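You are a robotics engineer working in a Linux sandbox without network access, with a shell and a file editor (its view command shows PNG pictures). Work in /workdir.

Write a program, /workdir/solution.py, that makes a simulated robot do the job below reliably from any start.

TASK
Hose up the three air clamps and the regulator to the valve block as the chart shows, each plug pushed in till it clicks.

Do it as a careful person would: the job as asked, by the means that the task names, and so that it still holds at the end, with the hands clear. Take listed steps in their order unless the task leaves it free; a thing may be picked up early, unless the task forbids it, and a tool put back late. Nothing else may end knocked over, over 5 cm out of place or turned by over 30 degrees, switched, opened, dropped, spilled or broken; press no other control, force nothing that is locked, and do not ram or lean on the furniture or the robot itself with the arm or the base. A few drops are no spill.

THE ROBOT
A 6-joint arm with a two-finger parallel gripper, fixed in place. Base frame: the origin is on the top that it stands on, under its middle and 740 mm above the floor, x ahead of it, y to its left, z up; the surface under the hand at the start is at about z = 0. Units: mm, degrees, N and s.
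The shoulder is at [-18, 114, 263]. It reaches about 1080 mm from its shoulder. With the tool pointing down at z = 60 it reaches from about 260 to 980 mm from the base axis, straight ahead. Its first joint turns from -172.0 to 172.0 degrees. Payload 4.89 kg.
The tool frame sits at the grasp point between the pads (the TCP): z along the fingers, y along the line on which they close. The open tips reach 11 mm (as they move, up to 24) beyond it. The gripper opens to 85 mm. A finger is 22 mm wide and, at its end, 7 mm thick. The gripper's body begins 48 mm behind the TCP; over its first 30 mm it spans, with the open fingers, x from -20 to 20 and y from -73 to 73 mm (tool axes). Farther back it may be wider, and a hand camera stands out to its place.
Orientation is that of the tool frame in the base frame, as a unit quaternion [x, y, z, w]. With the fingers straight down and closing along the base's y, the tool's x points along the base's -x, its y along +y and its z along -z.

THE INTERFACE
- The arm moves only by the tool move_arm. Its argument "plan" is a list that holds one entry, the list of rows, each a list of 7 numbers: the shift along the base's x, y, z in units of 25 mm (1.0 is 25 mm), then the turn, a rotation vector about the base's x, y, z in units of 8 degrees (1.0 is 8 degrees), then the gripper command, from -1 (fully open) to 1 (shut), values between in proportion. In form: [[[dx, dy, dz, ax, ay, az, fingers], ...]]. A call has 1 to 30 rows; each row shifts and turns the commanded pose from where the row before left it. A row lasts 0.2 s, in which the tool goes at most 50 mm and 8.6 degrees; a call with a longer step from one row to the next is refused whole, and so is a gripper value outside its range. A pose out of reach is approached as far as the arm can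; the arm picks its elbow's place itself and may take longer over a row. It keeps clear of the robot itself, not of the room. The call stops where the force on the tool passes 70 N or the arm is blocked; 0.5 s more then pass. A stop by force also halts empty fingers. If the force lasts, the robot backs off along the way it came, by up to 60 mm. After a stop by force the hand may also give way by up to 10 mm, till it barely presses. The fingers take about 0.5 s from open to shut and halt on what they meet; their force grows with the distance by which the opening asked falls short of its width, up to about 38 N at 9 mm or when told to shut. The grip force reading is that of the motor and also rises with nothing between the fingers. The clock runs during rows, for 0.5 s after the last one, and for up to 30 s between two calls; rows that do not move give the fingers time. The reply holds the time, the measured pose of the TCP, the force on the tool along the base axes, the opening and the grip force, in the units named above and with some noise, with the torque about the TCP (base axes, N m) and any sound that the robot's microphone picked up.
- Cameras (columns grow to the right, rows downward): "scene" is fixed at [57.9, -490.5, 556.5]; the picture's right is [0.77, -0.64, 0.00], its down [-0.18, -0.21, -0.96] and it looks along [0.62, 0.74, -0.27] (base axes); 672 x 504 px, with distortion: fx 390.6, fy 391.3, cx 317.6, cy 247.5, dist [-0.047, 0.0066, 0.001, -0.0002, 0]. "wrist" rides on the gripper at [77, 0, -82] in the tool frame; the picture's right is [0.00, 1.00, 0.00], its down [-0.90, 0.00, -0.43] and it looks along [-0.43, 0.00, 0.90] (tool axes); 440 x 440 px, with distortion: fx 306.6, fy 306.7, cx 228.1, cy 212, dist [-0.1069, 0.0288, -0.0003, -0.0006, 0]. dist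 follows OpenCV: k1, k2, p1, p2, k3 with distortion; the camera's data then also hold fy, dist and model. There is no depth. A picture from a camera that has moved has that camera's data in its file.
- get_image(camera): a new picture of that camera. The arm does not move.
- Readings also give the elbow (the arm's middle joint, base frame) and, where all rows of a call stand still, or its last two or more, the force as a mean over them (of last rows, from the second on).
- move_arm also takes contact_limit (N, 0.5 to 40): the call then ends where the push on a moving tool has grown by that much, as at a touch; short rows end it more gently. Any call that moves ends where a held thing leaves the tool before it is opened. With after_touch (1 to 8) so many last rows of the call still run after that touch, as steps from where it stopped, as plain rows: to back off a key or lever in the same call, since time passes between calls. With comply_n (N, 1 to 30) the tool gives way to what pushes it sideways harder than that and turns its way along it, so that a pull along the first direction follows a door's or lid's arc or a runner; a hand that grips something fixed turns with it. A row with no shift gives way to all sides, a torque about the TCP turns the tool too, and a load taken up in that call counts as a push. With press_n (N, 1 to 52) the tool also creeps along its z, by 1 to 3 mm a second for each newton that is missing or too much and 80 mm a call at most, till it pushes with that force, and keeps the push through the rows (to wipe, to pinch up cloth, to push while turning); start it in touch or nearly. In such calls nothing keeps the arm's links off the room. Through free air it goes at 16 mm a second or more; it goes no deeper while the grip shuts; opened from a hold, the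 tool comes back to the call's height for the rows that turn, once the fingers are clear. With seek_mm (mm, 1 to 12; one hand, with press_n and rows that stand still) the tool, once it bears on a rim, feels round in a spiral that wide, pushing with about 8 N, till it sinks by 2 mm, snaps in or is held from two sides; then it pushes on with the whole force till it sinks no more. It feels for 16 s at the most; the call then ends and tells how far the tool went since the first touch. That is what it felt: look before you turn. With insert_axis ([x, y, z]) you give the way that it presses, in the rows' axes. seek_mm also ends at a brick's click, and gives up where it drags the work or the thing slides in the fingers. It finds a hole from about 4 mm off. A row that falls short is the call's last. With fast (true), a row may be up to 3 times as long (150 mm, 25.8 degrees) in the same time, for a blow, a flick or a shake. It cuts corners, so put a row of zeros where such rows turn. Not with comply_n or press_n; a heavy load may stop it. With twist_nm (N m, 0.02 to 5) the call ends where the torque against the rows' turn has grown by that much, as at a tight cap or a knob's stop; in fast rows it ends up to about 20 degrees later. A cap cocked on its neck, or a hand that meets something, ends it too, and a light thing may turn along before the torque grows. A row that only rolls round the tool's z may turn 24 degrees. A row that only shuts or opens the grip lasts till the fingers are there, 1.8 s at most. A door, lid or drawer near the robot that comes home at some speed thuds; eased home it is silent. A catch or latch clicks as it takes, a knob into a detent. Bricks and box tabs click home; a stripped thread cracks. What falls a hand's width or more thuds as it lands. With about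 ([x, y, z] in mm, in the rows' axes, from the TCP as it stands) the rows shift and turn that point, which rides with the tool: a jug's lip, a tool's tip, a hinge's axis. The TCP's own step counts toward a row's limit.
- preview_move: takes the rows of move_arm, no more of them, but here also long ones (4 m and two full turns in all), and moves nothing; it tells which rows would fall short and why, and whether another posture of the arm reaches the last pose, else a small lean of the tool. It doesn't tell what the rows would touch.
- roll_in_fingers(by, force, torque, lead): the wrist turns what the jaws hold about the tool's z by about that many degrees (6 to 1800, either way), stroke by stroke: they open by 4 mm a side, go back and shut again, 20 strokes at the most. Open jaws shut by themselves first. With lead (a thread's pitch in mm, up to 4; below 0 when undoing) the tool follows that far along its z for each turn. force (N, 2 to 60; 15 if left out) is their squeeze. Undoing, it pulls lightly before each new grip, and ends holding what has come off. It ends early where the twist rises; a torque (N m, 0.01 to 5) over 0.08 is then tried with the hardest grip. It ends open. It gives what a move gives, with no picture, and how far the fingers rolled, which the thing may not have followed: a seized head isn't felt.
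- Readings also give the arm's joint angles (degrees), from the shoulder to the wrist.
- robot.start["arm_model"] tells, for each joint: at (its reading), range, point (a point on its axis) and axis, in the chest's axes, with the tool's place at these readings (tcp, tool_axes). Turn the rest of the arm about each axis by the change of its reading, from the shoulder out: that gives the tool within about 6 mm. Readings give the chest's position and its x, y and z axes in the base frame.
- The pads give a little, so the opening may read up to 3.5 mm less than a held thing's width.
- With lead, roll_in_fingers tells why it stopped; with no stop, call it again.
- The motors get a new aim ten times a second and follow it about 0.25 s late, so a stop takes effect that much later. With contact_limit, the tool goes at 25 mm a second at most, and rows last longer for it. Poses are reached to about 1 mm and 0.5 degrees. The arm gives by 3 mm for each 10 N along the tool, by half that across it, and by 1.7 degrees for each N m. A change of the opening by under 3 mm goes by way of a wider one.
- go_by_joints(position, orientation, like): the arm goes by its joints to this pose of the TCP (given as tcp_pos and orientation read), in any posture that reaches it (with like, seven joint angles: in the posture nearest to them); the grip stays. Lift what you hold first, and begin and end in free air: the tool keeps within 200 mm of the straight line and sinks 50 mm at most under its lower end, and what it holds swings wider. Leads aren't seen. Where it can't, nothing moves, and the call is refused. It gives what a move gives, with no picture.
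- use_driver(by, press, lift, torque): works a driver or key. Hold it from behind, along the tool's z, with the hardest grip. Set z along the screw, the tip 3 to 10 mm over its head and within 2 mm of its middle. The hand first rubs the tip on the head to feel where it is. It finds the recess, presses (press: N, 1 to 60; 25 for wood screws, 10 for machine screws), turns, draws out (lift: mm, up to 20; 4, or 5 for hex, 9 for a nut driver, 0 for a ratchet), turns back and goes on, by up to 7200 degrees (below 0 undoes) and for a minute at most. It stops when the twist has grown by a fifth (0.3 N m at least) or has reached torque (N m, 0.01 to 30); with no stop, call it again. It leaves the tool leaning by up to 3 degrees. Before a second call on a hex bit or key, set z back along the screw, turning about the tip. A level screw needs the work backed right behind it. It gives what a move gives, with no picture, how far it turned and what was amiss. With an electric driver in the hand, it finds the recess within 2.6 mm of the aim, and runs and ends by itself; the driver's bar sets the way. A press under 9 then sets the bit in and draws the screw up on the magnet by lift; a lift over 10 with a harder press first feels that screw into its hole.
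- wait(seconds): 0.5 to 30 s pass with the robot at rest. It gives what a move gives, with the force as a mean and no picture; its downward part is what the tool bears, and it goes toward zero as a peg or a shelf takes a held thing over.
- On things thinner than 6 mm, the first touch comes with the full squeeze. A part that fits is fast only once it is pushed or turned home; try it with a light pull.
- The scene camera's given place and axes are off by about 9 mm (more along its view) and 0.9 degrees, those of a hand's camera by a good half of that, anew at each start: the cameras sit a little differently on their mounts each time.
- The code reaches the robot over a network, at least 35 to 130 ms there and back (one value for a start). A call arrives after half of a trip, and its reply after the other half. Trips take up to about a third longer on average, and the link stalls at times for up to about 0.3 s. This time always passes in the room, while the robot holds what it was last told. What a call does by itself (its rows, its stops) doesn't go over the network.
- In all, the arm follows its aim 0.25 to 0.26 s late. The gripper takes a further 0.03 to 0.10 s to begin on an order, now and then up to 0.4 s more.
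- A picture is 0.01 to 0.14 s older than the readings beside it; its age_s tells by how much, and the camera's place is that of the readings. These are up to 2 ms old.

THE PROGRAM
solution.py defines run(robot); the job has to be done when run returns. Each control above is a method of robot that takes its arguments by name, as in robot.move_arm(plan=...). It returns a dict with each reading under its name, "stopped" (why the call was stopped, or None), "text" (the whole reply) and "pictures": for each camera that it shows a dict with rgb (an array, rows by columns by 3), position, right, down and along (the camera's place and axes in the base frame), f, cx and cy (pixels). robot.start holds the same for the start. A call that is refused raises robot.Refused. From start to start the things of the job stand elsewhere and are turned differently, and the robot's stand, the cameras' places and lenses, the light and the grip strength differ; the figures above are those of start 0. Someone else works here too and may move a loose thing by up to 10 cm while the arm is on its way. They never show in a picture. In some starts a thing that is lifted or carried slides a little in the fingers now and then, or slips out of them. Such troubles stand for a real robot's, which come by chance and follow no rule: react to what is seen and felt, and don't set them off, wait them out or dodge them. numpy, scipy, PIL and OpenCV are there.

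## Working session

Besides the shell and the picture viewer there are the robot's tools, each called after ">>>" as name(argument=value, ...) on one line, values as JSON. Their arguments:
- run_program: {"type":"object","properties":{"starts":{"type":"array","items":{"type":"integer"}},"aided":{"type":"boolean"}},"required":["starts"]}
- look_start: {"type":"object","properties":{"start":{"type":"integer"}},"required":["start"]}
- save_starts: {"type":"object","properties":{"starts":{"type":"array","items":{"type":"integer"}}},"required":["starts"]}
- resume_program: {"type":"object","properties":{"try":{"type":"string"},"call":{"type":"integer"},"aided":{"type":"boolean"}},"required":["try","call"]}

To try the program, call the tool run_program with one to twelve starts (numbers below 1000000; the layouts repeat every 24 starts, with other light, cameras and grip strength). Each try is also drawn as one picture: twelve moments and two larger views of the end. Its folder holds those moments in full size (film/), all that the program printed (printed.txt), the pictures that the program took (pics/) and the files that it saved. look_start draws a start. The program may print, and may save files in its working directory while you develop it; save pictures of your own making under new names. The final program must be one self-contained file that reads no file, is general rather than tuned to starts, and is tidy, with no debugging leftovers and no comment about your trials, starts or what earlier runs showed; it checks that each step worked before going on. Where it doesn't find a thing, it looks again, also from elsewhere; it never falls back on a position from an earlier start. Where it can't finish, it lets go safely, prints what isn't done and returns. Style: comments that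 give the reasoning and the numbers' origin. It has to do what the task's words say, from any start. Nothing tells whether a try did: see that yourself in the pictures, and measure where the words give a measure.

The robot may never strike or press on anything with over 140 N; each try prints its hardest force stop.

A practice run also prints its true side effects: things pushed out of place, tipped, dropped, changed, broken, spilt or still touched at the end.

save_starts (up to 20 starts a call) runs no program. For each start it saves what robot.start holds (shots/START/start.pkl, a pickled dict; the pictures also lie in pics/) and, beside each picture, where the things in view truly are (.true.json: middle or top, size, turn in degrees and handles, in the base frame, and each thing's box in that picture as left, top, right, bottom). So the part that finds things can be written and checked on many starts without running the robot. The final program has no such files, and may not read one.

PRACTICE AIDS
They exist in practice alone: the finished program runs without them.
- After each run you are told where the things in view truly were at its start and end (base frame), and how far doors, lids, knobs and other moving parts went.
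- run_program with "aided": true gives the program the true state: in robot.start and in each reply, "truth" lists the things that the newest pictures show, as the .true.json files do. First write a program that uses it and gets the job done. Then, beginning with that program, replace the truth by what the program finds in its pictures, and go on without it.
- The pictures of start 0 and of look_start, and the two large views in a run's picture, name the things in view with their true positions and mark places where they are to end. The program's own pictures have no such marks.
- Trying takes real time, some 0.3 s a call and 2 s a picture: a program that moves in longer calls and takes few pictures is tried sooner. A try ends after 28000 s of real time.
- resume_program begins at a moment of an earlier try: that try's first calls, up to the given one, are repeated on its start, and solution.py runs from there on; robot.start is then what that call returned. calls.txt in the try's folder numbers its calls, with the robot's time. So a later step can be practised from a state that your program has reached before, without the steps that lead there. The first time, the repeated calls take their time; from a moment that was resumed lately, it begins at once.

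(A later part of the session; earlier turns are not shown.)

```bash
cd /workdir/dev; ls; wc -l p_*.py; cat build.py; cat head.txt; ls /workdir
```

```text
__pycache__
ba0.py
bak
brief.py
build.py
col.py
current.txt
data.py
ev.py
head.txt
kin.py
lib0.py
m1.png
m2.png
mont.py
p_arm.py
p_base.py
p_grasp.py
p_job.py
p_kin.py
p_rail.py
p_see.py
p_setup.py
p_survey.py
resume.py
resume.txt
t1.py
t_af.py
t_all.py
t_chart.py
t_depth.py
t_det.py
t_gap.py
t_hid.py
t_lay.py
t_layouts.py
t_lev.py
t_pin.py
t_r3.py
t_reach.py
t_reach2.py
t_seat.py
t_see.py
t_slant.py
t_smoke.py
t_sv.py
t_trace.py
t_tw.py
t_why.py
tops.py
tri.py
wrapper.py
x_af.py
x_go.py
x_lift.py
x_seek.py
z.png
  110 p_arm.py
  145 p_base.py
  210 p_grasp.py
  665 p_job.py
   37 p_kin.py
  110 p_rail.py
  232 p_see.py
   71 p_setup.py
  157 p_survey.py
 1737 total
import re,sys
parts=[]
for f in 'p_base p_kin p_arm p_rail p_setup p_see p_grasp p_survey p_job'.split():
    lines=[l for l in open(f'/workdir/dev/{f}.py').read().split('\n') if not l.rstrip().endswith('#DEV') and l.strip()!='ok = \\']
    parts.append('\n'.join(lines).strip('\n'))
text=open('/workdir/dev/head.txt').read()+'\n\n\n'.join(parts)+'\n'
open(sys.argv[1],'w').write(text)
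"""Hose up the clamps and the regulator to the valve block as the chart shows.

The hand camera finds the ports and reads the chart. Before every plug the bench is looked over
again, so that whatever has slipped or been moved is simply found where it now lies. A plug is
gripped by its body, carried over the other hoses and pushed in until its click is heard.
Lengths are in mm, angles in degrees, forces in N.
"""
dev
pics
runs
shots
solution.py
start0
```

```bash
cd /workdir/dev; cat p_job.py
```

```text
from p_survey import *  #DEV
import pickle, copy, os  #DEV
LOG = {'ev': [], 'states': [], 'calls': 0}  #DEV
def note(*a):  #DEV
    def slim(v):  #DEV
        v = copy.copy(v); v.__dict__.pop('tints', None); return v  #DEV
    a = (a[0], [slim(v) for v in a[1]] if isinstance(a[1], list) else slim(a[1])) + a[2:]  #DEV
    os.makedirs('ev', exist_ok=True); pickle.dump(a, open(f"ev/{len(LOG['ev'])}.pkl", 'wb')); LOG['ev'].append(None)  #DEV
def save():  #DEV
    pickle.dump(LOG, open('log.pkl', 'wb'))  #DEV

CARRY = 68.0  # the fingers' lowest edge on the way to a port: the held plug clears those at 59
PULL_LIMIT = 7.0  # N; a plug comes out of its port at about 9
AWKWARD = 11  # a grasp's cost; a free plug's is 0, that of one wedged between two others about this
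PROUD = 1.2  # a plug that is home is seen within 1 mm of the face


@dataclass
class Errand:
    """A loose plug and the port that it is for."""

    plug: Plug
    span: tuple
    port: int
    hose: Hose = None  # None if the other end is in already
    plug_in: bool = True  # else it is only to be laid in a better place

    def other(self):
        return sum(self.span) - self.port


class Job:
    def __init__(self, robot):
        self.arm = Arm(robot)
        self.plugged = set()
        self.clicked = set()
        self.floor = 1.0  # the bench's height as the fingers feel it, in the rail's frame
        self.spoilt = []  # grasps that came to nothing
        self.balked = []  # plugs for which no grasp was found
        self.refused = []  # ports to which a plug was brought that sat badly in the fingers
        self.rail, self.spans, self.core, self.centre = None, [], [], 0.0

    def set_up(self):
        self.rail = calibrate(self.arm, locate_rail(self.arm))
        self.spans = read_chart(self.arm, self.rail)
        self.core = sorted(sorted(self.spans, key=lambda span: sum(a < span[1] and span[0] < b for a, b in self.spans))[-2:])
        self.centre = PORT_U[np.ravel(self.core)].mean()
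        LOG.update(rail=self.rail, mount=self.arm.mount, start=dict(self.arm.robot.start, pictures=None))  #DEV

    def done(self):
        return [span for span in self.spans if set(span) <= self.plugged]

    def inner(self, span):
        return min(span, key=lambda port: abs(PORT_U[port] - self.centre))

    def lane(self, span):
        """Where the hose for a span is expected: they are shared out evenly along the rail."""
        rank = sorted(self.spans, key=lambda each: PORT_U[list(each)].mean()).index(span)
        return np.linspace(PORT_U[0], PORT_U[-1], len(self.spans))[rank]

    def setbacks(self):
        return len(self.spoilt) + len(self.balked)

    def overhead(self, span):
        """The spans that hang over the bench, or will before this one's turn comes."""
        return set(self.done() + self.core * (span not in self.core)) - {span}

    # Moving among the hoses

    def corner(self):
        """Where the fingers' lowest edge is: (u, n, height over the bench)."""
        place, turn = self.arm.pose()
        return self.rail.local(place + turn.apply(FINGER_CORNER)) - self.floor * UP

    def slacken(self):
        """After a stop, follow the pull on the hand a little way; without one, draw back from the rail."""
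        pull = self.arm.force() * [1, 1, 0] - 2 * self.rail.n
        print('  stopped', self.corner().round(), self.rail.local(self.rail.origin + self.arm.force()).round())  #DEV
        self.arm.shift(10 * pull / np.linalg.norm(pull), step=5, contact_limit=PULL_LIMIT)
        return pull

    def withdraw(self):
        """Take the empty fingers out from among the hoses along their own length, which scoops none up.
        If a hose holds them from behind, they go on straight up."""
        back = self.arm.aim[1].apply([0, 0, -1])
        way = back / max(back[2], 0.5) if back @ self.rail.n < 0 else UP
        for limit in (4, 4, 4, PULL_LIMIT, 20):
            if self.corner()[2] > CARRY - 3 or self.arm.shift((CARRY - self.corner()[2]) * way, step=5, contact_limit=limit):
                return
            if self.slacken() @ way < 0:
                way = UP

    def rise(self):
        """Up to where the hand can turn freely, and back from the ports. False if it is held fast.

        A hanging hose can catch on the step behind a pad, so the hand feels its way up till it is
        further from the ports than half a hose is long. Given slack, the hose springs off."""
        self.withdraw()
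        arm = self.arm
        for limit in (5, 5, 5, PULL_LIMIT, 15, 30):
            _, n, z = self.corner()
            height = max(130, PORT_HEIGHT + np.sqrt(max(240 ** 2 - n ** 2, 0)) * bool(self.plugged))
            if z > height - 10 or arm.shift((height - z) * UP - np.clip(n + 45, 0, 15) * self.rail.n, step=5, contact_limit=limit):
                return True
            print('  hooked', self.corner().round(), arm.force().round()); note('stuck', arm.look())  #DEV
            arm.shift(40 * self.rail.n * (self.corner()[1] < -110) + (CARRY + 15 - self.corner()[2]) * UP, step=5, opening=60, contact_limit=PULL_LIMIT)
            place, turn = arm.aim
            arm.go(*[(place + turn.apply([0, aside, 0]), turn) for aside in (20, -20, 0)], step=5, contact_limit=PULL_LIMIT)
        return False

    # Looking

    def survey(self, u):
        """Look the bench over round `u`, and put right what is known of the ports in view."""
        if not self.rise():
            raise GiveUp("a hose is caught on the hand")
        survey = Survey(self.rail, look_down(self.arm, self.rail, u))
        gaps = {port: survey.gap(port) for port in range(len(PORTS)) if survey.shows(port)}
        before = set(self.plugged)  #DEV
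        self.plugged = (self.plugged - set(gaps)) | {port for port, gap in gaps.items() if gap is not None}
        self.clicked &= self.plugged
        survey.tethers = [port for span in self.spans for port in span if set(span) & self.plugged == {port}]
        survey.gaps = gaps
        print(f"#{len(LOG['ev'])} c{LOG['calls']} t{self.arm.reply['clock']:.0f} survey {u:.0f}", *[f'LOST {p}' for p in before - self.plugged], *[f"gap{p}={gaps.get(p)}" for p in self.plugged - self.clicked])  #DEV
        note('top', survey.views, set(self.plugged)); LOG['states'].append((LOG['calls'], set(self.plugged), self.floor))  #DEV
        return survey

    def inspect(self, plug, behind):
        """The bench round a plug from three near views and the plug on it, or None if it is not there."""
        rail, angle = self.rail, np.clip(plug.angle, -35, 35)
        ahead, right = heading(rail.yaw + angle), heading(rail.yaw + angle - 90)
        for lean, roll in product((45, 35, 25, 10, 0), (0, -10, -20, 10, 20)):
            # With the camera 200 mm over the plug, the open fingers stay above the hanging hoses.
            eye = rail.at(*plug.at(-behind), 215)
            poses = [turned(camera_pose(eye + shift, rail.yaw + angle, lean), eye * [1, 1, 0], roll * ahead)
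                     for shift in (0, -40 * right - 22 * ahead, 40 * right - 22 * ahead)]
            if self.arm.reaches(*poses, bent=15) and all(room(rail, (), pose, 85) > 5 for pose in poses):
                break
        else:
            return None
        views = []
        for pose in poses[::-1]:
            self.arm.go(pose, opening=85, rest=2)
            views.insert(0, self.arm.look())
        best, sharpest = None, 0
        for height in AXIS_HEIGHT + np.array([0, 7, 14, 21, 28, 36, 44]):
            bench = Bench(rail, views, height)
            for found in bench.plugs(plug.colour, plug.place):
                sharpness = bench.sharpness(found) + found.score / 2 - np.linalg.norm(found.place - plug.place) / 100
                if sharpness > sharpest + 0.03:
                    best, sharpest = (bench, found), sharpness
            if sharpest > 1.28:
                break
        note('hover', views, plug, best and best[1], set(self.plugged))  #DEV
        return best

    def find_grasp(self, errand, survey):
        """Look closely at the plug and plan how to take it. If that is dear, its tube may serve."""
        arm, plug = self.arm, errand.plug
        keep_out = [(a, b) for a, b in self.done() if not a < errand.port < b or not errand.plug_in and errand.span not in self.core]
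        outward = np.sign(PORT_U[list(errand.span)].mean() - self.centre)
        leans = [lean for lean in (45, 35, 25) if errand.plug_in and self.port_roll(errand.port, lean) is not None]
        balks = sum(np.linalg.norm(other.place - plug.place) < 20 for other in self.balked)
        seen = self.inspect(plug, (5, 50, -30)[balks % 3])
        grasp = seen and plan_grasp(arm, self.plugged, *seen, leans, self.spoilt, keep_out, outward, survey.draped(plug))
        # A plug that is not in the near views may have been moved, so the survey is only trusted the second time.
        if (seen or balks) and not (grasp and grasp.cost < AWKWARD):
            pinches = [replace(each, cost=each.cost + 5.5 - each.forward / 40 + max([0] + [depth_under(span, each.place) / 3 for span in keep_out]))
                       for each in survey.pinches(plug)]
            pinch = best_grasp(arm, self.plugged, pinches, self.spoilt, hanging(survey.levels[0]))
            print('  options', grasp, pinch)  #DEV
            grasp = min(filter(None, (grasp, pinch)), key=lambda each: each.cost, default=None)
        if not grasp:
            print('  no grasp', plug, seen and seen[1])  #DEV
            self.balked.append(plug)
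        return grasp

    # Taking and laying down

    def height_of(self, grasp):
        return (self.arm.pose()[0] - grasp.pose(self.floor)[0])[2]

    def holding(self, grasp):
        return self.arm.reply["opening"] > (13 if grasp.part == "body" else 3.5)

    def pick(self, grasp):
        """Carry out a grasp and raise the plug over the lying ones. False if it came up empty."""
        arm, raised, parting = self.arm, grasp.raised, any(grasp.entry != grasp.back)
        openings = WEDGE_OPENINGS if grasp.tight else (grasp.opening,)

        def pose(height, offset=0.0):
            return grasp.pose(self.floor + height, offset)

        arm.go(pose(HOVER + 10, grasp.entry), opening=0 if parting else openings[0], rest=3)
        down = arm.go(pose(SKIM + raised, grasp.entry), step=5, contact_limit=12)
        if down and parting:
            down = arm.go(pose(SKIM + raised, grasp.back), step=5, contact_limit=PULL_LIMIT)
            arm.fingers(openings[0] * down)
        if down and grasp.tight:
            # The fingers ride down the plug's flanks under a light push and shove the neighbour off as they open.
            arm.go(pose(raised + 5), step=1.5, contact_limit=2.5)
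            for opening in openings[1:]:
                aside = 1.5 * heading(self.rail.yaw + grasp.angle + 90)
                place, turn = arm.aim
                arm.go(*[(place + side * aside, turn) for side in (0, 0, 1, -1, 1, -1, 0)], step=1.5, opening=opening, press_n=4, insert_axis=[0, 0, -1])
                print(f'  wedge {self.height_of(grasp):.1f} f{np.linalg.norm(arm.force()):.0f}', end='')  #DEV
            arm.relax(-UP)
            arm.shift(0.8 * UP * (self.height_of(grasp) < 1), rest=1)
        elif down and (raised or grasp.back.any()):
            arm.go(pose(max(raised - 2, 0.8)), step=2, contact_limit=8)
        elif down and arm.go(pose(6), step=3, contact_limit=12):
            arm.go(pose(-4), step=1, contact_limit=4)
            if abs(self.height_of(grasp)) < 2 and not grasp.roll:
                self.floor += self.height_of(grasp) / 2
                arm.shift(0.8 * UP, rest=1)
            else:
                # Hoses that lean on the fingers can feel like the bench.
                arm.go(pose(0.8), step=1.5, contact_limit=8)
        f = arm.force()  #DEV
        low = down and self.height_of(grasp) < raised + 11
        if low:
            arm.fingers(0, 4)
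        if low and raised and grasp.final and self.holding(grasp):
            # A plug that hangs nose down is pressed level on the bench, in a grip that lets it turn.
            print(f"  level h{self.height_of(grasp):.1f} w{arm.reply['opening']}", end='')  #DEV
            arm.fingers(arm.reply["opening"] - 1)
            arm.go(pose(-3), step=1.5, contact_limit=15)
            arm.relax(-UP)
            arm.fingers(0, 4)
        grasp.height, width = self.height_of(grasp), arm.reply["opening"]
        # The body is 17 mm across its corners and 15 across its flats; stem and tube are 8.
        held = low and (13.5 < width < 20 if grasp.part == "body" else 3.5 < width < 15)
        grasp.final = grasp.final and grasp.height < 3 and width < 18.2
        print("  pick", grasp.plug, grasp, f"h{grasp.height:.1f} f{np.linalg.norm(f):.0f} w{width}", '' if held else 'MISS', '' if grasp.final else 'move')  #DEV
        clear = max(SKIM + raised, grasp.height)
        if held:
            arm.go(pose(clear, grasp.back), step=5, contact_limit=PULL_LIMIT)
            return self.holding(grasp)
        note('miss', arm.look())  #DEV
        self.spoilt.append(grasp)
        if low:
            arm.fingers(max(grasp.opening, width + 5))
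        if down and grasp.entry.any():
            arm.go(pose(clear, grasp.back), pose(clear, grasp.entry), step=5, contact_limit=PULL_LIMIT)
        return False

    def lift(self, grasp):
        """Take the held plug up past the hanging hoses, and out from under the plugged ones."""
        way_out = grasp.way_out
        if any(abs(PORT_U[port] - grasp.plug.at(20)[0]) < 35 for port in self.plugged):
            way_out = way_out - [0, max(0, grasp.plug.at(STEM_TIP)[1] + way_out[1] + 42)]
        return self.arm.go(*(grasp.pose(self.floor + height, way_out) for height in (SKIM + 4, CARRY)), step=5, contact_limit=PULL_LIMIT)

    def resting_places(self, errand, survey, by_tube=False, draped=False):
        """Places, headings and costs for a plug that is to lie in the open, and to go to its port
        from there without twisting its hose or hooking it round another."""
        plug, hose, side = errand.plug, errand.hose, np.sign(errand.port - errand.other())
        places = plug.place + patch(range(-240, 241, 8), range(-120, 121, 8))
        places = places[(places[:, 1] < -45) & (places[:, 1] > -200) & (places[:, 0] > -260)]
        costs = np.linalg.norm(places - plug.place, axis=1) / 100 + np.maximum(places[:, 0] - 420, 0) / 15
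        if hose is None:
            # The plugged leg runs straight back for 235 mm; the free one swings round its end.
            leg = places - (PORT_U[errand.other()], -235)
            angles = np.degrees(np.arctan2(-leg[:, 0], leg[:, 1]))
            costs += abs(np.linalg.norm(leg, axis=1) - 215) / 8 + abs(leg[:, 0] - 165 * side) / 25
        else:
            bend = plug.at(-215) if hose.course is None else hose.bend()
            leg = places - bend
            angles = 0.6 * np.degrees(np.arctan2(-leg[:, 0], leg[:, 1]))
            costs += np.maximum(places[:, 1] + 80, 0) / 30 + np.maximum(200 - np.linalg.norm(leg, axis=1), 0) / 30
< truncated lines 271-391 >
...rip in regrips:
            if regrip:
                arm.relax(rail.n)
                arm.fingers(24)
                arm.shift(-regrip * rail.n, step=3, rest=1)
                arm.fingers(0, 4)
            here = arm.aim
            rocking = [turned(here, rail.port(port), 2.5 * way) for way in (UP, rail.u, -UP, -rail.u)]
            if self.push(*rocking, here, step=2, rest=8, press_n=30):
                return True
        return False

    def insert(self, grasp, port):
        """Carry the held plug to the port and push it home. False if it did not click."""
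        arm, rail = self.arm, self.rail
        roll = self.port_roll(port, grasp.lean)
        above, before = (self.port_pose(port, grasp.lean, roll, gap, lift) for gap, lift in [(12, 25), (8, 0)])
        if not (self.lift(grasp) and arm.go(above, step=5, contact_limit=PULL_LIMIT) and arm.go(before, step=5, rest=2, contact_limit=12)):
            print('  carry stopped', str(arm.reply['stopped'])[11:60], self.corner().round()); note('stuck', arm.look())  #DEV
            return False
        view, expected = arm.look(), np.array([PORT_U[port], -8 - STEM_TIP])
        seen = Bench(rail, [view], PORT_HEIGHT).refine(Plug(PORT_COLOUR[port], expected, 0))
        miss = seen.place - expected
        note('hand', view, port, seen)  #DEV
        msg = f"  {PORT_NAME[port]} r{roll} seen {miss.round(1)} {seen.angle:.0f} s{seen.score:.2f} f{np.linalg.norm(arm.force()):.1f}"  #DEV
        # Held by its last 7 mm only, a plug swivels out of the pads when it is pushed.
        askew = (miss[1] > 7 or abs(seen.angle) > 8) and self.refused.count(port) < 2
        if askew or seen.score < 0.4 or not self.holding(grasp):
            print(msg, 'BAD')  #DEV
            self.refused.append(port)
            return False
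        # The pads centre the plug better than the picture shows it; only its place along them is read.
        touching, turn = arm.aim[0] + (8 - miss[1]) * rail.n + (grasp.height - 0.8) * UP, arm.aim[1]
        for seek in ({}, {"seek_mm": 5}, {"seek_mm": 9}):
            arm.go((touching - 4 * rail.n, turn), step=5, rest=1)
            clicked = self.push(rest=18, press_n=20, **seek) or bool(seek) and self.push(rest=18, press_n=20)
            # Without a click, a stem that still bears on the face shows under 6 mm of give.
            entered = (arm.pose()[0] - touching) @ rail.n > 8
            msg += f" | {(rail.local(arm.pose()[0]) - rail.local(touching)).round(1)} {clicked}"  #DEV
            if entered and not clicked:
                clicked = self.press_home(port)
                msg += f" home {clicked}"  #DEV
            arm.relax(rail.n)
            if clicked or not self.holding(grasp):
                break
            note('stuck', arm.look())  #DEV
            arm.shift(((touching - arm.pose()[0]) @ rail.n - 6) * rail.n, step=3, contact_limit=15)
            if entered:
                break
        print(msg)  #DEV
        if clicked:
            arm.fingers(25)
            self.plugged.add(port)
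            self.clicked.add(port)
        return clicked

    def reseat(self, port, gap):
        """Grip a plug that is in its port, but perhaps not home, and push it."""
        arm = self.arm
        lean = next((lean for lean in (45, 35, 25) if self.port_roll(port, lean) is not None), 45)
        above, at = (self.port_pose(port, lean, self.port_roll(port, lean) or 0, gap + HEX_HALF_LENGTH - STEM_TIP, lift) for lift in (40, 0))
        arm.go((above[0] + 60 * UP - 20 * self.rail.n, above[1]), above, opening=26, rest=1)
        if arm.go(at, step=3, contact_limit=12):
            arm.fingers(0, 4)
            if arm.reply["opening"] > 13:
                # One that is still latched goes home without a click, so the next look has to tell.
                if not self.push(rest=12, press_n=20):
                    self.press_home(port, regrips=(0,))
                self.clicked.add(port)
                arm.relax(self.rail.n)
            arm.fingers(25)
        print('  reseat', port, gap, port in self.clicked, arm.sounds[-2:], len(arm.sounds))  #DEV
        self.rise()

    # The whole job

    def bring(self, errand, survey):
        """Take a plug to its port or, if it cannot be gripped well enough for that, to a better place.
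        False if there is no way to grip it."""
        grasp = self.find_grasp(errand, survey)
        # Among hanging hoses an awkward grasp does more harm than laying the whole hose afresh.
        awkward = grasp and not grasp.final and grasp.cost > AWKWARD and errand.hose and self.done()
        if awkward and self.lay_afresh(errand.span, errand.hose, survey):
            return True
        if grasp and self.pick(grasp):
            if grasp.final:
                if self.insert(grasp, errand.port):
                    return True
                self.spoilt.append(grasp)
                if self.holding(grasp) and self.corner()[2] > SKIM + 10:
                    self.arm.shift((CARRY - self.corner()[2]) * UP - 25 * self.rail.n, step=5, contact_limit=PULL_LIMIT)
            if self.holding(grasp):
                self.lay_down(errand, grasp, survey)
        return bool(grasp)

    def find_hose(self, span, attempt, known=None):
        """A survey, and in it the loose hose that is to serve this span (or None). Later attempts look
        from other sides and reach further afield, but keep to a hose that is `known` from an earlier one."""
        aside = (0, -60, 60, 0, -160, 160, 0, -60, 60, 0, -350, 350)[attempt % 12]
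        expected, within = (known.place()[0], 200) if known else (self.lane(span), 150 + 30 * attempt)
        survey = self.survey(np.clip((known.place() - 100 * flat(known.axis))[0] + aside / 3 if known else expected + aside, -260, 480))
        hoses = [(abs(hose.place()[0] - expected) + 60 * (2 - len(hose.plugs)), hose) for hose in survey.hoses(PORT_COLOUR[span[0]])]
        off, hose = min(hoses, key=lambda each: each[0], default=(np.inf, None))
        print('  hose', hose, len(hoses))  #DEV
        return survey, hose if off < within else None

    def preparation(self, hose, span, port):
        """The errand that has to come before this hose's first end goes to the port, or None."""
        other = sum(span) - port
        plug, mate = hose.plugs[::np.sign(other - port)]
        # A free end less than 140 mm aside would be drawn in under the plugs that are already in.
        crowded = span not in self.core and (np.sign(other - port) * (mate.place[0] - PORT_U[port]) < 140
                                             or any(depth_under(each, mate.place) > -10 for each in self.overhead(span)))
        # A hose with crossed legs drags its free end along, unless the upper one is lifted across first.
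        if hose.upper is plug and crowded:
            return Errand(plug, span, port, hose, False)
        if hose.upper is mate or crowded:
            return Errand(mate, span, other, hose, False)
        return None

    def slant(self, hose, span):
        """By how many degrees the hose is turned with its bend towards the middle."""
        return hose.axis * np.sign(self.centre - self.lane(span))

    def clear_the_middle(self, span, innermost):
        """While nothing hangs over it yet, turn this span's hose out of the middle. The innermost one
        on either side is also uncrossed and moved aside."""
        inner, known = self.inner(span), None
        for attempt in range(4):
            survey, hose = self.find_hose(span, attempt, known)
            if hose and len(hose.plugs) == 2:
                known = hose
                # It would ride up on the hoses that it lies across, as those are plugged in.
                if self.slant(hose, span) > 45 and attempt < 2 and self.lay_afresh(span, hose, survey):
                    continue
                plug = hose.plugs[span.index(inner)]
                errand = self.preparation(hose, span, inner)
                if not errand and (hose.upper or any(depth_under(each, plug.place) > 15 for each in self.core)):
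                    errand = Errand(plug, span, inner, hose, False)
                    # This move is only a help, and none if it heaps the plug on others.
                    if self.resting_places(errand, survey)[2].min() > 7:
                        return
                if not (innermost and errand and self.bring(errand, survey)):
                    return
            elif attempt:
                return

    def misplaced(self, hose, span):
        """Whether the hose is far from its lane, or slants in under or onto the hanging hoses.
        A plug carried over those would then wind its hose round them."""
        if hose.course is None or not self.done():
            return False
        depth = max(depth_under(each, hose.course).max() for each in self.done())
        return depth > 0 and abs(hose.axis) > 40 or abs(hose.place()[0] - self.lane(span)) > 180

    def advance(self, hose, span, port, survey, prepare):
        """Take the next step towards getting one end of this hose into the port."""
        other = sum(span) - port
        errands = [Errand(hose.plugs[span.index(each)], span, each, hose, each == port) for each in (port, other)]
        before = prepare and self.preparation(hose, span, port)
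        if before:
            errands = [before, replace(errands[before.port == port], plug_in=False)]
        any(self.bring(errand, survey) for errand in errands)

    def first_end(self, span, port, either=False):
        """Get one end of a loose hose into this port; with `either`, into the other one if its plug
        is on top. A hose that holds things up is laid afresh."""
        setbacks, known, swings = self.setbacks(), None, 0
        for attempt in range(18):
            if set(span) & self.plugged:
                break
            survey, hose = self.find_hose(span, attempt, known)
            if not hose or set(span) & self.plugged:
                continue
            known = hose if len(hose.plugs) == 2 else known
            if attempt in (6, 12) or self.setbacks() > setbacks + 3 or self.misplaced(hose, span) and swings < 3:
                setbacks, swings = self.setbacks(), swings + 1
                if self.lay_afresh(span, hose, survey):
                    continue
            if len(hose.plugs) == 2:
                if either and hose.upper:
                    port = span[hose.plugs.index(hose.upper)]
                self.advance(hose, span, port, survey, prepare=attempt < 15)
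            elif attempt > 1 and attempt % 2 == 0:
                # Moving the plug that is in sight may draw the hidden one out.
                self.bring(Errand(hose.plugs[0], span, sum(span) - port, hose, False), survey)
        save()  #DEV

    def second_end(self, span):
        """Get the free end of a hose into its port."""
        balks = len(self.balked)
        for attempt in range(9):
            if len(set(span) & self.plugged) != 1 or len(self.balked) > balks + 3:
                break
            tether, port = span if span[0] in self.plugged else span[::-1]
            survey = self.survey(PORT_U[tether] + np.sign(port - tether) * (110, 50, 170)[attempt % 3])
            if tether in survey.tethers:
                plug, margin = survey.mate(tether)
                if plug and margin > max(12 - 3 * attempt, 3):
                    self.bring(Errand(plug, span, port), survey)
        save()  #DEV

    def connect_core(self):
        """Connect the two hoses in the middle. A plug lifted from inside a hanging hose to a port
        outside it would hook the two together, so both outermost ports are filled first."""
        left, right = self.core
        self.first_end(left, left[0])
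        if not set(right) & self.plugged:
            survey = self.survey(PORT_U[left[0]] + 110)
            mate = left[0] in survey.tethers and survey.mate(left[0])[0]
            # Where the two free ends would meet, there is room to bring the right hose's left plug over.
            crowded = mate and mate.place[0] > PORT_U[right[0]] + 68
            self.first_end(right, right[0 if crowded else 1], either=bool(crowded))
        for span in (right, left) if right[0] in self.plugged else (left, right):
            self.second_end(span)

    def check(self):
        """Look at every port, and push home any plug that stands proud or was not heard to click."""
        for u in (360, 150, -80):
            for pushes_left in (2, 1, 0):
                gaps = self.survey(u).gaps
                self.clicked -= {port for port, gap in gaps.items() if gap is None or gap > PROUD}
                doubtful = (self.plugged - self.clicked) & set(gaps)
                if not (doubtful and pushes_left):
                    break
                for port in doubtful:
                    self.reseat(port, gaps[port])

    def connect_all(self):
        """From the middle outwards, so that each hose is brought in over those that are in already."""
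        offsets = {span: PORT_U[list(span)].mean() - self.centre for span in self.spans if span not in self.core}
        sides = [sorted((span for span in offsets if side * offsets[span] > 0), key=lambda span: abs(offsets[span])) for side in (1, -1)]
        for spans in sides:
            for span in spans[::-1]:
                self.clear_the_middle(span, innermost=span == spans[0])
        for _ in range(3):
            self.connect_core()
            for span in sides[0] + sides[1]:
                earlier = self.done()
                self.first_end(span, self.inner(span))
                # An earlier hose that has lost an end meanwhile is seen to before more come over it.
                for each in [span] + earlier:
                    self.second_end(each)
            self.check()
            if len(self.clicked) == len(PORTS):
                return

    def leave(self):
        """Set down whatever is still held, and take the hand clear."""
        if self.rail:
            if self.arm.grip == 1 and self.arm.reply["opening"] > 3.5:
                self.arm.shift((1.5 - self.corner()[2]) * UP, step=4, contact_limit=8)
                self.arm.fingers(25)
            self.rise()

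    def report(self):
        undone = [f"{PORT_NAME[a]} to {PORT_NAME[b]}" for a, b in self.spans if not {a, b} <= self.clicked]
        if not self.spans:
            print("Not done: no hose is connected.")
        elif undone:
            print("Not done:", ", ".join(undone))
        else:
            print(f"All {len(self.spans)} hoses are connected as the chart shows, and every plug has clicked.")


def run(robot):
    job = Job(robot)
    try:
        job.set_up()
        job.connect_all()
    except (GiveUp, robot.Refused) as reason:
        print("Stopped early:", reason)
    job.leave()
    job.report()
    print('RESULT', len(job.clicked), job.arm.reply['clock'], [s for s in job.arm.sounds if s != 'snap'])  #DEV
```

```bash
cd /workdir/dev; sed -n 268,394p p_job.py
```

```text
            leg = places - bend
            angles = 0.6 * np.degrees(np.arctan2(-leg[:, 0], leg[:, 1]))
            costs += np.maximum(places[:, 1] + 80, 0) / 30 + np.maximum(200 - np.linalg.norm(leg, axis=1), 0) / 30
            for partner in hose.plugs:
                if partner is not plug and (not by_tube or hose.upper is plug):
                    apart = side * leg @ flat(bearing(partner.place - bend) - 180)
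                    # A U that is spread round a neighbour's plugs sweeps them along later.
                    costs += np.maximum(50 - apart, 0) / 6 + np.maximum(apart - 70, 0) / 10 * (errand.span in self.core)
            if errand.span not in self.core and errand.port != self.inner(errand.span):
                costs += np.maximum(175 - side * (places[:, 0] - PORT_U[errand.other()]), 0) / 8
        for span in self.overhead(errand.span):
            depths = depth_under(span, places)
            free = span[0] < errand.port < span[1] and errand.span in self.core
            if span in self.done() and depth_under(span, plug.place) > 35 * (not free) and (free or not by_tube) and not draped:
                costs += np.maximum(20 - depths, 0) / 5
            else:
                costs += np.maximum(depths + 35, 0) / 5 + np.maximum(depths + 15, 0) / 2
        if errand.span not in self.core:
            costs += 100 * ((places[:, 0] - self.centre) * (PORT_U[list(errand.span)].mean() - self.centre) < 0)
        # The plug has left its own place, so that one does not count as taken.
        around = spread_out(places, angles, patch(range(-25, 36, 5), range(-30, 31, 5)))
        taken = survey.levels[0].read(survey.levels[0].any, around) * (np.linalg.norm(around - plug.place, axis=2) > 17)
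        return places, angles, costs + 20 * taken.mean(1)

    def lay_down(self, errand, grasp, survey):
        """Take the held plug to the best place that the hand gets to, and leave it there."""
        arm, plug = self.arm, grasp.plug
        by_tube = grasp.part == "tube"
        places, angles, costs = self.resting_places(errand, survey, by_tube, grasp.raised and survey.draped(errand.plug))
        # The tube between the fingers and the plug springs straight.
        offset = (grasp.forward, 0) if by_tube else [(grasp.place - plug.place) @ flat(plug.angle - side) for side in (0, 90)]
        for k in np.argsort(costs)[:300]:
            spot, angle = spread_out(places[k], angles[k], np.array([offset]))[0], angles[k] + (grasp.angle - plug.angle) * (not by_tube)
            low, high = (grasp.pose(self.floor + height, place=spot, angle=angle) for height in (1.5, CARRY))
            if room(self.rail, self.plugged, low, 24) > 3 and arm.reaches(low, high, bent=15):
                break
        else:
            return self.let_go(grasp)
        way = [(low[0] + self.corner()[2] * UP, low[1])]
        depth = max([depth_under(span, plug.place) for span in self.done()], default=-np.inf)
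        if by_tube and depth > -15:
            # Lengthwise the plug slides out from under the hanging hoses; sideways it would take them along.
            way.insert(0, (arm.aim[0] - min(depth + 50, 90) * heading(self.rail.yaw + grasp.angle), arm.aim[1]))
        print('  lay', places[k].round(), round(angles[k]), round(costs[k], 1))  #DEV
        if not arm.go(*way, step=5, contact_limit=5):
            self.slacken()
        self.let_go(grasp)

    def lay_afresh(self, span, hose, survey):
        """Pinch a leg of the hose and swing the whole U round its plugs, low enough to pass under the
        hanging hoses, till it lies square to the rail in a free lane. False if no leg is to be had."""
        arm, bench, course = self.arm, survey.levels[0], survey.course(hose.plugs[0])
        lanes = np.arange(-230, 421, 10)
        strips = lanes[:, None, None] * [1, 0] + patch(range(-36, 37, 6), range(-310, -99, 10))
        own = cKDTree([*course, *(plug.place for plug in hose.plugs)])
        costs = abs(lanes - self.lane(span)) / 30 + 20 * (bench.read(bench.any, strips) * (own.query(strips)[0] > 14)).mean(1)
        costs += sum(np.maximum(depth_under(each, strips).max(1) + 15, 0) / 3 for each in self.overhead(span))
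        pivot, shares = hose.place(), np.linspace(0, 1, 6)

        def way(grasp):
            lever = np.array([[(grasp.place - pivot) @ flat(hose.axis - side) for side in (0, 90)]])
            for lane, slant in product(lanes[np.argsort(costs)[:8]], (0, -20, -40)):
                turns = shares * wrap(slant - hose.axis)
                places = spread_out(pivot + np.outer(shares, (lane, -105) - pivot), hose.axis + turns, lever)[:, 0]
                # The fingers themselves have to go round behind the hanging hoses.
                for place, each in product(places[1:], self.done()):
                    while depth_under(each, place) > -25:
                        place[1] -= 5
                poses = [grasp.pose(self.floor + SKIM + grasp.raised, place=place, angle=grasp.angle + turn) for place, turn in zip(places, turns)]
                if abs(wrap(grasp.angle) + turns[-1]) < 150 and arm.reaches(*poses, bent=15):
                    return poses[1:]
            return None

        # The further from the plugs it is held, the better the U follows the hand.
        pinches = [replace(each, cost=each.cost + abs(160 + each.forward) / 15) for plug in hose.plugs for each in survey.pinches(plug)
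                   if all(depth_under(done, each.place) < -12 for done in self.done())]
        # The wrist does not turn to every heading, but the fingers are the same either way round.
        pinches += [replace(each, cost=each.cost + 4, place=each.place + FINGER_WIDTH * flat(each.angle), angle=each.angle + 180) for each in pinches if each.lean < 20]
        grasp = best_grasp(arm, self.plugged, pinches, self.spoilt, hanging(bench), way)
        print('  afresh', grasp, lanes[costs.argmin()])  #DEV
        if not grasp or grasp.cost > 20:
            return False
        poses = way(grasp)
        if self.pick(grasp):
            if not arm.go(*poses, step=5, contact_limit=5):
                self.slacken()
            print('  laid', self.corner().round())  #DEV
            self.let_go(grasp)
        return True

    def let_go(self, grasp):
        """Set down what is held right where it is."""
        lowest = 1.5 + np.clip(grasp.height - grasp.raised, 0, 10)
        self.arm.shift((lowest - self.corner()[2]) * UP, step=4, contact_limit=8)
        self.arm.fingers(self.arm.reply["opening"] + 9)

    # Plugging in

    def port_pose(self, port, lean, roll, gap, lift=0.0):
        """Pose that holds a plug level with the port, its tip `gap` from the face."""
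        rail, u = self.rail, PORT_U[port]
        turn = hand(rail.yaw, lean)
        axis = self.floor + PORT_HEIGHT + lift
        corner = rail.at(u, -gap - STEM_TIP + grip_offset(lean), axis - AXIS_HEIGHT + 0.8)
        return turned((corner - turn.apply(FINGER_CORNER), turn), rail.at(u, 0, axis), roll * rail.n)

    def port_roll(self, port, lean):
        """The least roll about the plug with which the arm gets to the port, or None."""
        for roll in (0, -5, -10, -15, -20, -25, -30, 10, 20):
            poses = [self.port_pose(port, lean, roll, gap, lift) for gap, lift in [(8, 0), (-15, 0), (12, 25)]]
            if self.arm.reaches(*poses[:2]) and self.arm.reaches(poses[2], bent=18) and room(self.rail, self.plugged - {port}, poses[1], 24) > -1:
                return roll
        return None

    def push(self, *poses, **options):
        """Press along the port's axis. True if the plug clicked."""
        heard = len(self.arm.sounds)
        self.arm.go(*poses, insert_axis=[float(x) for x in self.rail.n], **options)
        return any("snap" in sound for sound in self.arm.sounds[heard:])

    def press_home(self, port, regrips=(0, 6)):
        """For a stem that is in its port but has not clicked: rock it in, then with a new grip further back."""
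        arm, rail = self.arm, self.rail
        for regrip in regrips:
            if regrip:
                arm.relax(rail.n)
                arm.fingers(24)
```

```bash
cd /workdir/dev; cat p_survey.py p_arm.py
```

```text
from p_grasp import *  #DEV


@dataclass
class Hose:
    plugs: list  # those in sight, the left one of the plain U first
    axis: float  # the heading from its bend to its plugs
    course: np.ndarray = None
    upper: Plug = None  # where its legs cross, the plug of the one on top

    def place(self):
        return np.mean([plug.place for plug in self.plugs], 0)

    def bend(self):
        return self.course[len(self.course) // 2]

    def __repr__(self):  #DEV
        return f"{self.plugs}{'' if not self.upper else 'X' + str(self.plugs.index(self.upper))}"  #DEV


class Survey:
    """The bench from high up: the loose plugs, how their tubes run and what is in the ports."""

    def __init__(self, rail, views):
        self.rail, self.views = rail, views
        self.single = Bench(rail, views[:1])
        # A plug that has come to rest on other hoses is only sharp at its own height.
        self.levels = [Bench(rail, views, height) for height in (AXIS_HEIGHT, 19, 31, PORT_HEIGHT)]
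        self.found, self.traced = {}, {}
        self.tethers = []  # the ports that hold a hose whose other end is still loose

    def plugs(self, colour):
        """The loose plugs of this colour."""
        if colour not in self.found:
            taken = [self.single.in_line((u, -HEX_HALF_LENGTH - gap), PORT_HEIGHT, 0) for port, u in enumerate(PORT_U)
                     if PORT_COLOUR[port] == colour and (gap := self.gap(port)) is not None]
            self.found[colour] = []
            # Higher up, bundles of hanging hose can pass for a plug, so more is asked there.
            plugs = [plug for level in self.levels for plug in level.plugs(colour)
                     if plug.height == AXIS_HEIGHT or plug.score > 0.72 + plug.height / 650]
            for plug in sorted(plugs, key=lambda plug: plug.height / 200 - plug.score):
                spot = self.single.in_line(plug.place, plug.height, 0)
                if all(np.linalg.norm(spot - other) > 15 for other in taken):
                    taken.append(spot)
                    self.found[colour].append(plug)
        return self.found[colour]

    def shows(self, port):
        return all(view.sees(self.rail.at(PORT_U[port], [-12, -45], PORT_HEIGHT), 6).all() for view in self.views)

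    def gap(self, port):
        """How far the body of the plug in this port stands off the face (mm), or None if it is empty."""
        level, u = self.levels[-1], PORT_U[port]
        backs = np.arange(16, 50, 0.5)
        filled = level.read(level.tint[PORT_COLOUR[port]], spread_out((u, 0), 0, patch(-backs, (-6, -3, 3, 6)))).reshape(-1, 4).mean(1)
        if filled[:12].mean() < 0.7:
            return None
        # The body's far end is seen 2 mm early, as the blur eats into it.
        return backs[np.argmax(filled < 0.4)] - 2 * HEX_HALF_LENGTH + 2

    def tube_costs(self, colour):
        """For each two ends (the loose plugs, then the tethers) the cost and course of a tube between them."""
        if colour not in self.traced:
            plugs = self.plugs(colour)
            ends = [(plug.at(TUBE_START), plug.height, plug.angle + 180) for plug in plugs]
            ends += [((PORT_U[port], -37), PORT_HEIGHT, 180) for port in self.tethers if PORT_COLOUR[port] == colour]
            starts = [self.single.in_line(place, height, AXIS_HEIGHT) for place, height, _ in ends]
            ways = [self.single.follow(colour, start, end[2]) for start, end in zip(starts, ends)]
            costs, courses = np.zeros((len(ends), len(ends))), {}
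            for i, j in combinations(range(len(ends)), 2):
                # A loose hose springs back to its U, so its ends are seldom far apart.
                cost, courses[i, j] = join(ways[i], ways[j])
                costs[i, j] = costs[j, i] = cost + np.linalg.norm(starts[i] - starts[j]) / (40 if j >= len(plugs) else 25)
                courses[j, i] = courses[i, j][::-1]
            courses.update({(i, i): way_to(way, len(way) - 1, 0) for i, way in enumerate(ways)})
            self.traced[colour] = costs, courses
        return self.traced[colour]

    def tube_height(self, colour, stretch, highest=32.0):
        """The height at which the other pictures agree best with the first on a stretch of tube."""
        rail, first = self.rail, self.views[0]
        points = (stretch[:, None] + patch((-4, -2, 0, 2, 4), (-4, -2, 0, 2, 4))).reshape(-1, 2)
        weights, points = self.single.read(self.single.tint[colour], points), rail.at(*points.T, AXIS_HEIGHT)
        heights = np.arange(0, highest)
        lifted = first.at + (points - first.at) * ((rail.local(first.at)[2] - heights) / (rail.local(first.at)[2] - AXIS_HEIGHT))[:, None, None]
        agreement = sum(view.sample(view.tints[colour], lifted) @ weights for view in self.views[1:])
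        return heights[ndimage.gaussian_filter1d(agreement, 1.5).argmax()]

    def hose(self, plugs, course):
        """The hose with these plugs, which are given the sides that they have in a plain U."""
        legs = [course[:len(course) // 2], course[:len(course) // 2 - 1:-1]]
        axis = wrap(bearing(plugs[0].place + plugs[1].place - 2 * legs[0][-1]) - 90)
        right = flat(axis - 90)
        if (plugs[1].place - plugs[0].place) @ right < 0:
            plugs, legs = plugs[::-1], legs[::-1]
        # Legs that only meet near the bend belong to a U that stands on edge there, which does no harm.
        gaps = np.linalg.norm(legs[0][:30, None] - legs[1][:30], axis=2)
        if gaps.min() > 6:
            return Hose(plugs, axis, course)
        meet = np.unravel_index(gaps.argmin(), gaps.shape)
        before, after = ([leg[max(k + lo, 0):max(k + hi, 1)] for leg, k in zip(legs, meet)] for lo, hi in [(-10, -3), (4, 11)])
        if (after[1].mean(0) - after[0].mean(0)) @ right > 0:  # the traces have swapped legs at the crossing
            after.reverse()
        heights = [sum(self.tube_height(plugs[0].colour, stretch) for stretch in leg) for leg in zip(before, after)]
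        print('  crossed', plugs, *heights)  #DEV
        return Hose(plugs[::-1], axis, course, plugs[np.argmax(heights)])

    def hoses(self, colour):
        """The hoses of this colour that are loose at both ends."""
        plugs, (costs, courses) = self.plugs(colour), self.tube_costs(colour)
        pairs = cheapest_pairing(costs, list(range(len(costs))))[1]
        return ([self.hose([plugs[i], plugs[j]], courses[i, j]) for i, j in pairs if j < len(plugs)]
                + [Hose([plug], plug.angle) for k, plug in enumerate(plugs) if k not in np.ravel(pairs)])

    def mate(self, port):
        """The loose plug at the other end of the hose that is in this port, and how much dearer the
        next best explanation of the picture is. None if no plug fits."""
        colour = PORT_COLOUR[port]
        plugs, costs = self.plugs(colour), self.tube_costs(colour)[0]
        own = len(plugs) + [tether for tether in self.tethers if PORT_COLOUR[tether] == colour].index(port)
        others = [k for k in range(len(costs)) if k != own]
        totals = [costs[own, k] + cheapest_pairing(costs, [i for i in others if i != k])[0] for k in range(len(plugs))]
        totals.append(60 + cheapest_pairing(costs, others)[0])
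        best, second = np.argsort(totals + [np.inf])[:2]
        print('  mate', *[(p, round(t), round(c)) for p, t, c in zip(plugs, totals, costs[own]) if t < min(totals) + 40], round(totals[-1]))  #DEV
        return (plugs[best], (totals + [np.inf])[second] - totals[best]) if best < len(plugs) else (None, 0)

    def course(self, plug):
        """Places, 5 mm apart, along the tube behind a plug, at least as far as its bend."""
        own, (costs, courses) = self.plugs(plug.colour).index(plug), self.tube_costs(plug.colour)
        pair = next((pair for pair in cheapest_pairing(costs, list(range(len(costs))))[1] if own in pair), (own, own))
        return courses[own, sum(pair) - own]

    def draped(self, plug):
        """Whether the tube climbs from this plug over a hanging hose. On a heap it stays under 20 mm."""
        return self.tube_height(plug.colour, self.course(plug)[4:14], 60.0) > 24

    def pinches(self, plug):
        """Grasps of the tube behind a plug. It may rise from the bench, so each stretch is taken at
        the height at which the pictures agree on it."""
        course, single = self.course(plug), self.single
        levels = [Bench(self.rail, self.views, height) for height in (6, 16, 26)]
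        for k in range(4, 40, 2):
            angle = bearing(course[k - 4] - course[k + 1]) - 90
            trials = spread_out(course[k], angle, patch([0], np.arange(-4, 4.1, 0.5)))
            fills = single.read(single.tint[plug.colour], spread_out(trials, np.full(len(trials), angle), patch(range(-4, 21, 4), (-3, 0, 3)))).mean(1)
            height = self.tube_height(plug.colour, course[k - 4:k + 2], 60.0)
            # Only a stretch that is in plain sight will do, and one below the hoses that are in.
            if fills.max() < 0.65 or height > 34:
                continue
            spot = single.in_line(trials[fills.argmax()], AXIS_HEIGHT, height)
            level = min(levels, key=lambda each: abs(each.height - height))
            for lean in (10, 35):
                fit = fit_fingers(level, level.lying, spot, angle, 0, lean, TUBE_RADIUS + 2.5)
                if fit:
                    cost = height / 8 + (6.5 - fit[2]) / 3
                    yield Grasp(self.rail, plug, "tube", cost, fit[0], angle, lean, fit[1], TUBE_START - 5 * k, raised=max(height - 12, 0))
from p_kin import *  #DEV

# The camera's seat in the tool frame and its lean towards the fingers, from the robot's data sheet.
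CAMERA_AT = np.array([77.0, 0.0, -82.0])
CAMERA_LEAN = 25.5


def camera_pose(eye, yaw, lean=CAMERA_LEAN):
    """Tool pose that puts the hand camera at `eye`; with the default lean it looks straight down."""
    turn = hand(yaw, lean)
    return np.asarray(eye) - turn.apply(CAMERA_AT), turn


def turned(pose, pivot, rotation_vector):
    """The pose swung about a point (degrees)."""
    turn = Rotation.from_rotvec(rotation_vector, degrees=True)
    return pivot + turn.apply(pose[0] - pivot), turn * pose[1]


class Arm:
    """Moves in absolute poses. Rows are relative to the commanded pose, so that is kept here."""

    def __init__(self, robot):
        self.robot = robot
        self.reply = robot.start
        self.kinematics = Kinematics(robot.start)
        self.aim = self.pose()
        self.grip = 1 - 2 * min(self.reply["opening"], 85) / 85
        self.mount = np.zeros(6)
        self.sounds = []

    def pose(self):
        return np.array(self.reply["tcp_pos"], float), Rotation.from_quat(self.reply["orientation"])

    def force(self):
        return np.array(self.reply.get("mean force", self.reply["ft_force"]), float)

    def reaches(self, *poses, bent=30):
        """Whether the poses leave the elbow bent by so many degrees and the arm clear of itself.
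        A flatter upper arm would come down on the clamps, which end 50 mm below the shoulder."""
        joints = np.array(self.reply["joint angles"], float)[self.kinematics.real]
        for pose in poses:
            joints = self.kinematics.solve(pose, joints)
            if joints is None or joints[1] > 82 or not bent < joints[2] < 150 or joints[4] < 15 or abs(joints[5]) > 165:
                return False
        return True

    def send(self, rows, **options):
        """Run rows of (shift in mm, turn in degrees). Returns False if they did not all run."""
        for first in range(0, len(rows), 30):
            part = rows[first:first + 30]
            plan = [[*map(float, np.r_[np.divide(d, 25), np.divide(w, 8)]), float(self.grip)] for d, w in part]
            self.reply = self.robot.move_arm(plan=[plan], **options)
            if self.reply.get("heard"):
                self.sounds.append(str(self.reply["heard"]))
            for d, w in part:
                self.aim = self.aim[0] + d, Rotation.from_rotvec(w, degrees=True) * self.aim[1]
            place, turn = self.pose()
            astray = np.linalg.norm(place - self.aim[0]) > 8 or (turn * self.aim[1].inv()).magnitude() > 0.06
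            if self.reply["stopped"] or astray or "press_n" in options:
                if "contact_limit" not in options and "press_n" not in options:  #DEV
                    print("STOP", self.reply["stopped"], astray, place, self.aim[0].round(), self.reply["joint angles"])  #DEV
                self.aim = place, turn
                return False
        return True

    def rows_to(self, poses, step):
        rows, (p0, r0) = [], self.aim
        for p, r in poses:
            d, w = np.asarray(p) - p0, (r * r0.inv()).as_rotvec(degrees=True)
            count = int(np.ceil(max(np.linalg.norm(d) / step, np.linalg.norm(w) / min(8, step / 3), 1)))
            rows += [(d / count, w / count)] * count
            p0, r0 = np.asarray(p), r
        return rows

    def go(self, *poses, step=45, opening=None, rest=0, **options):
        """Straight lines through the poses, `step` mm a row; `rest` still rows let the arm settle."""
        if opening is not None:
            self.grip = 1 - 2 * opening / 85
        return self.send(self.rows_to(poses, step) + [(np.zeros(3), np.zeros(3))] * rest, **options)

    def shift(self, by, **options):
        return self.go((self.aim[0] + by, self.aim[1]), **options)

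    def relax(self, way):
        """After a push the aim lies deeper than the tool. Ease off, then take the aim from the tool."""
        for _ in range(4):
            push = -self.force() @ way
            if push < 2:
                break
            self.shift(-0.2 * push * way, rest=2)
        self.aim = self.pose()

    def fingers(self, opening, rows=3):
        self.go(opening=opening, rest=rows)

    def swing(self, pose):
        """Up, round the first joint and down. A straight line could fold the elbow out backwards."""
        (p0, r0), (p1, r1) = self.aim, pose
        hub = self.kinematics.points[0] * [1, 1, 0] + max(p0[2] + 30, p1[2]) * UP
        radii = [np.linalg.norm((p - hub)[:2]) for p in (p0, p1)]
        start, sweep = bearing(p0 - hub), bearing(p1 - hub) - bearing(p0 - hub)
        turn = (r1 * r0.inv()).as_rotvec()
        arc = [(hub + np.interp(t, [0, 1], radii) * heading(start + t * sweep), Rotation.from_rotvec(t * turn) * r0)
               for t in np.linspace(0, 1, 7)]
        return self.go(*arc, pose, opening=85, rest=1)

    def look(self, camera="wrist"):
        picture = self.robot.get_image(camera=camera)["pictures"][camera]
        return View(picture, self.mount) if camera == "wrist" else View(picture)
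```

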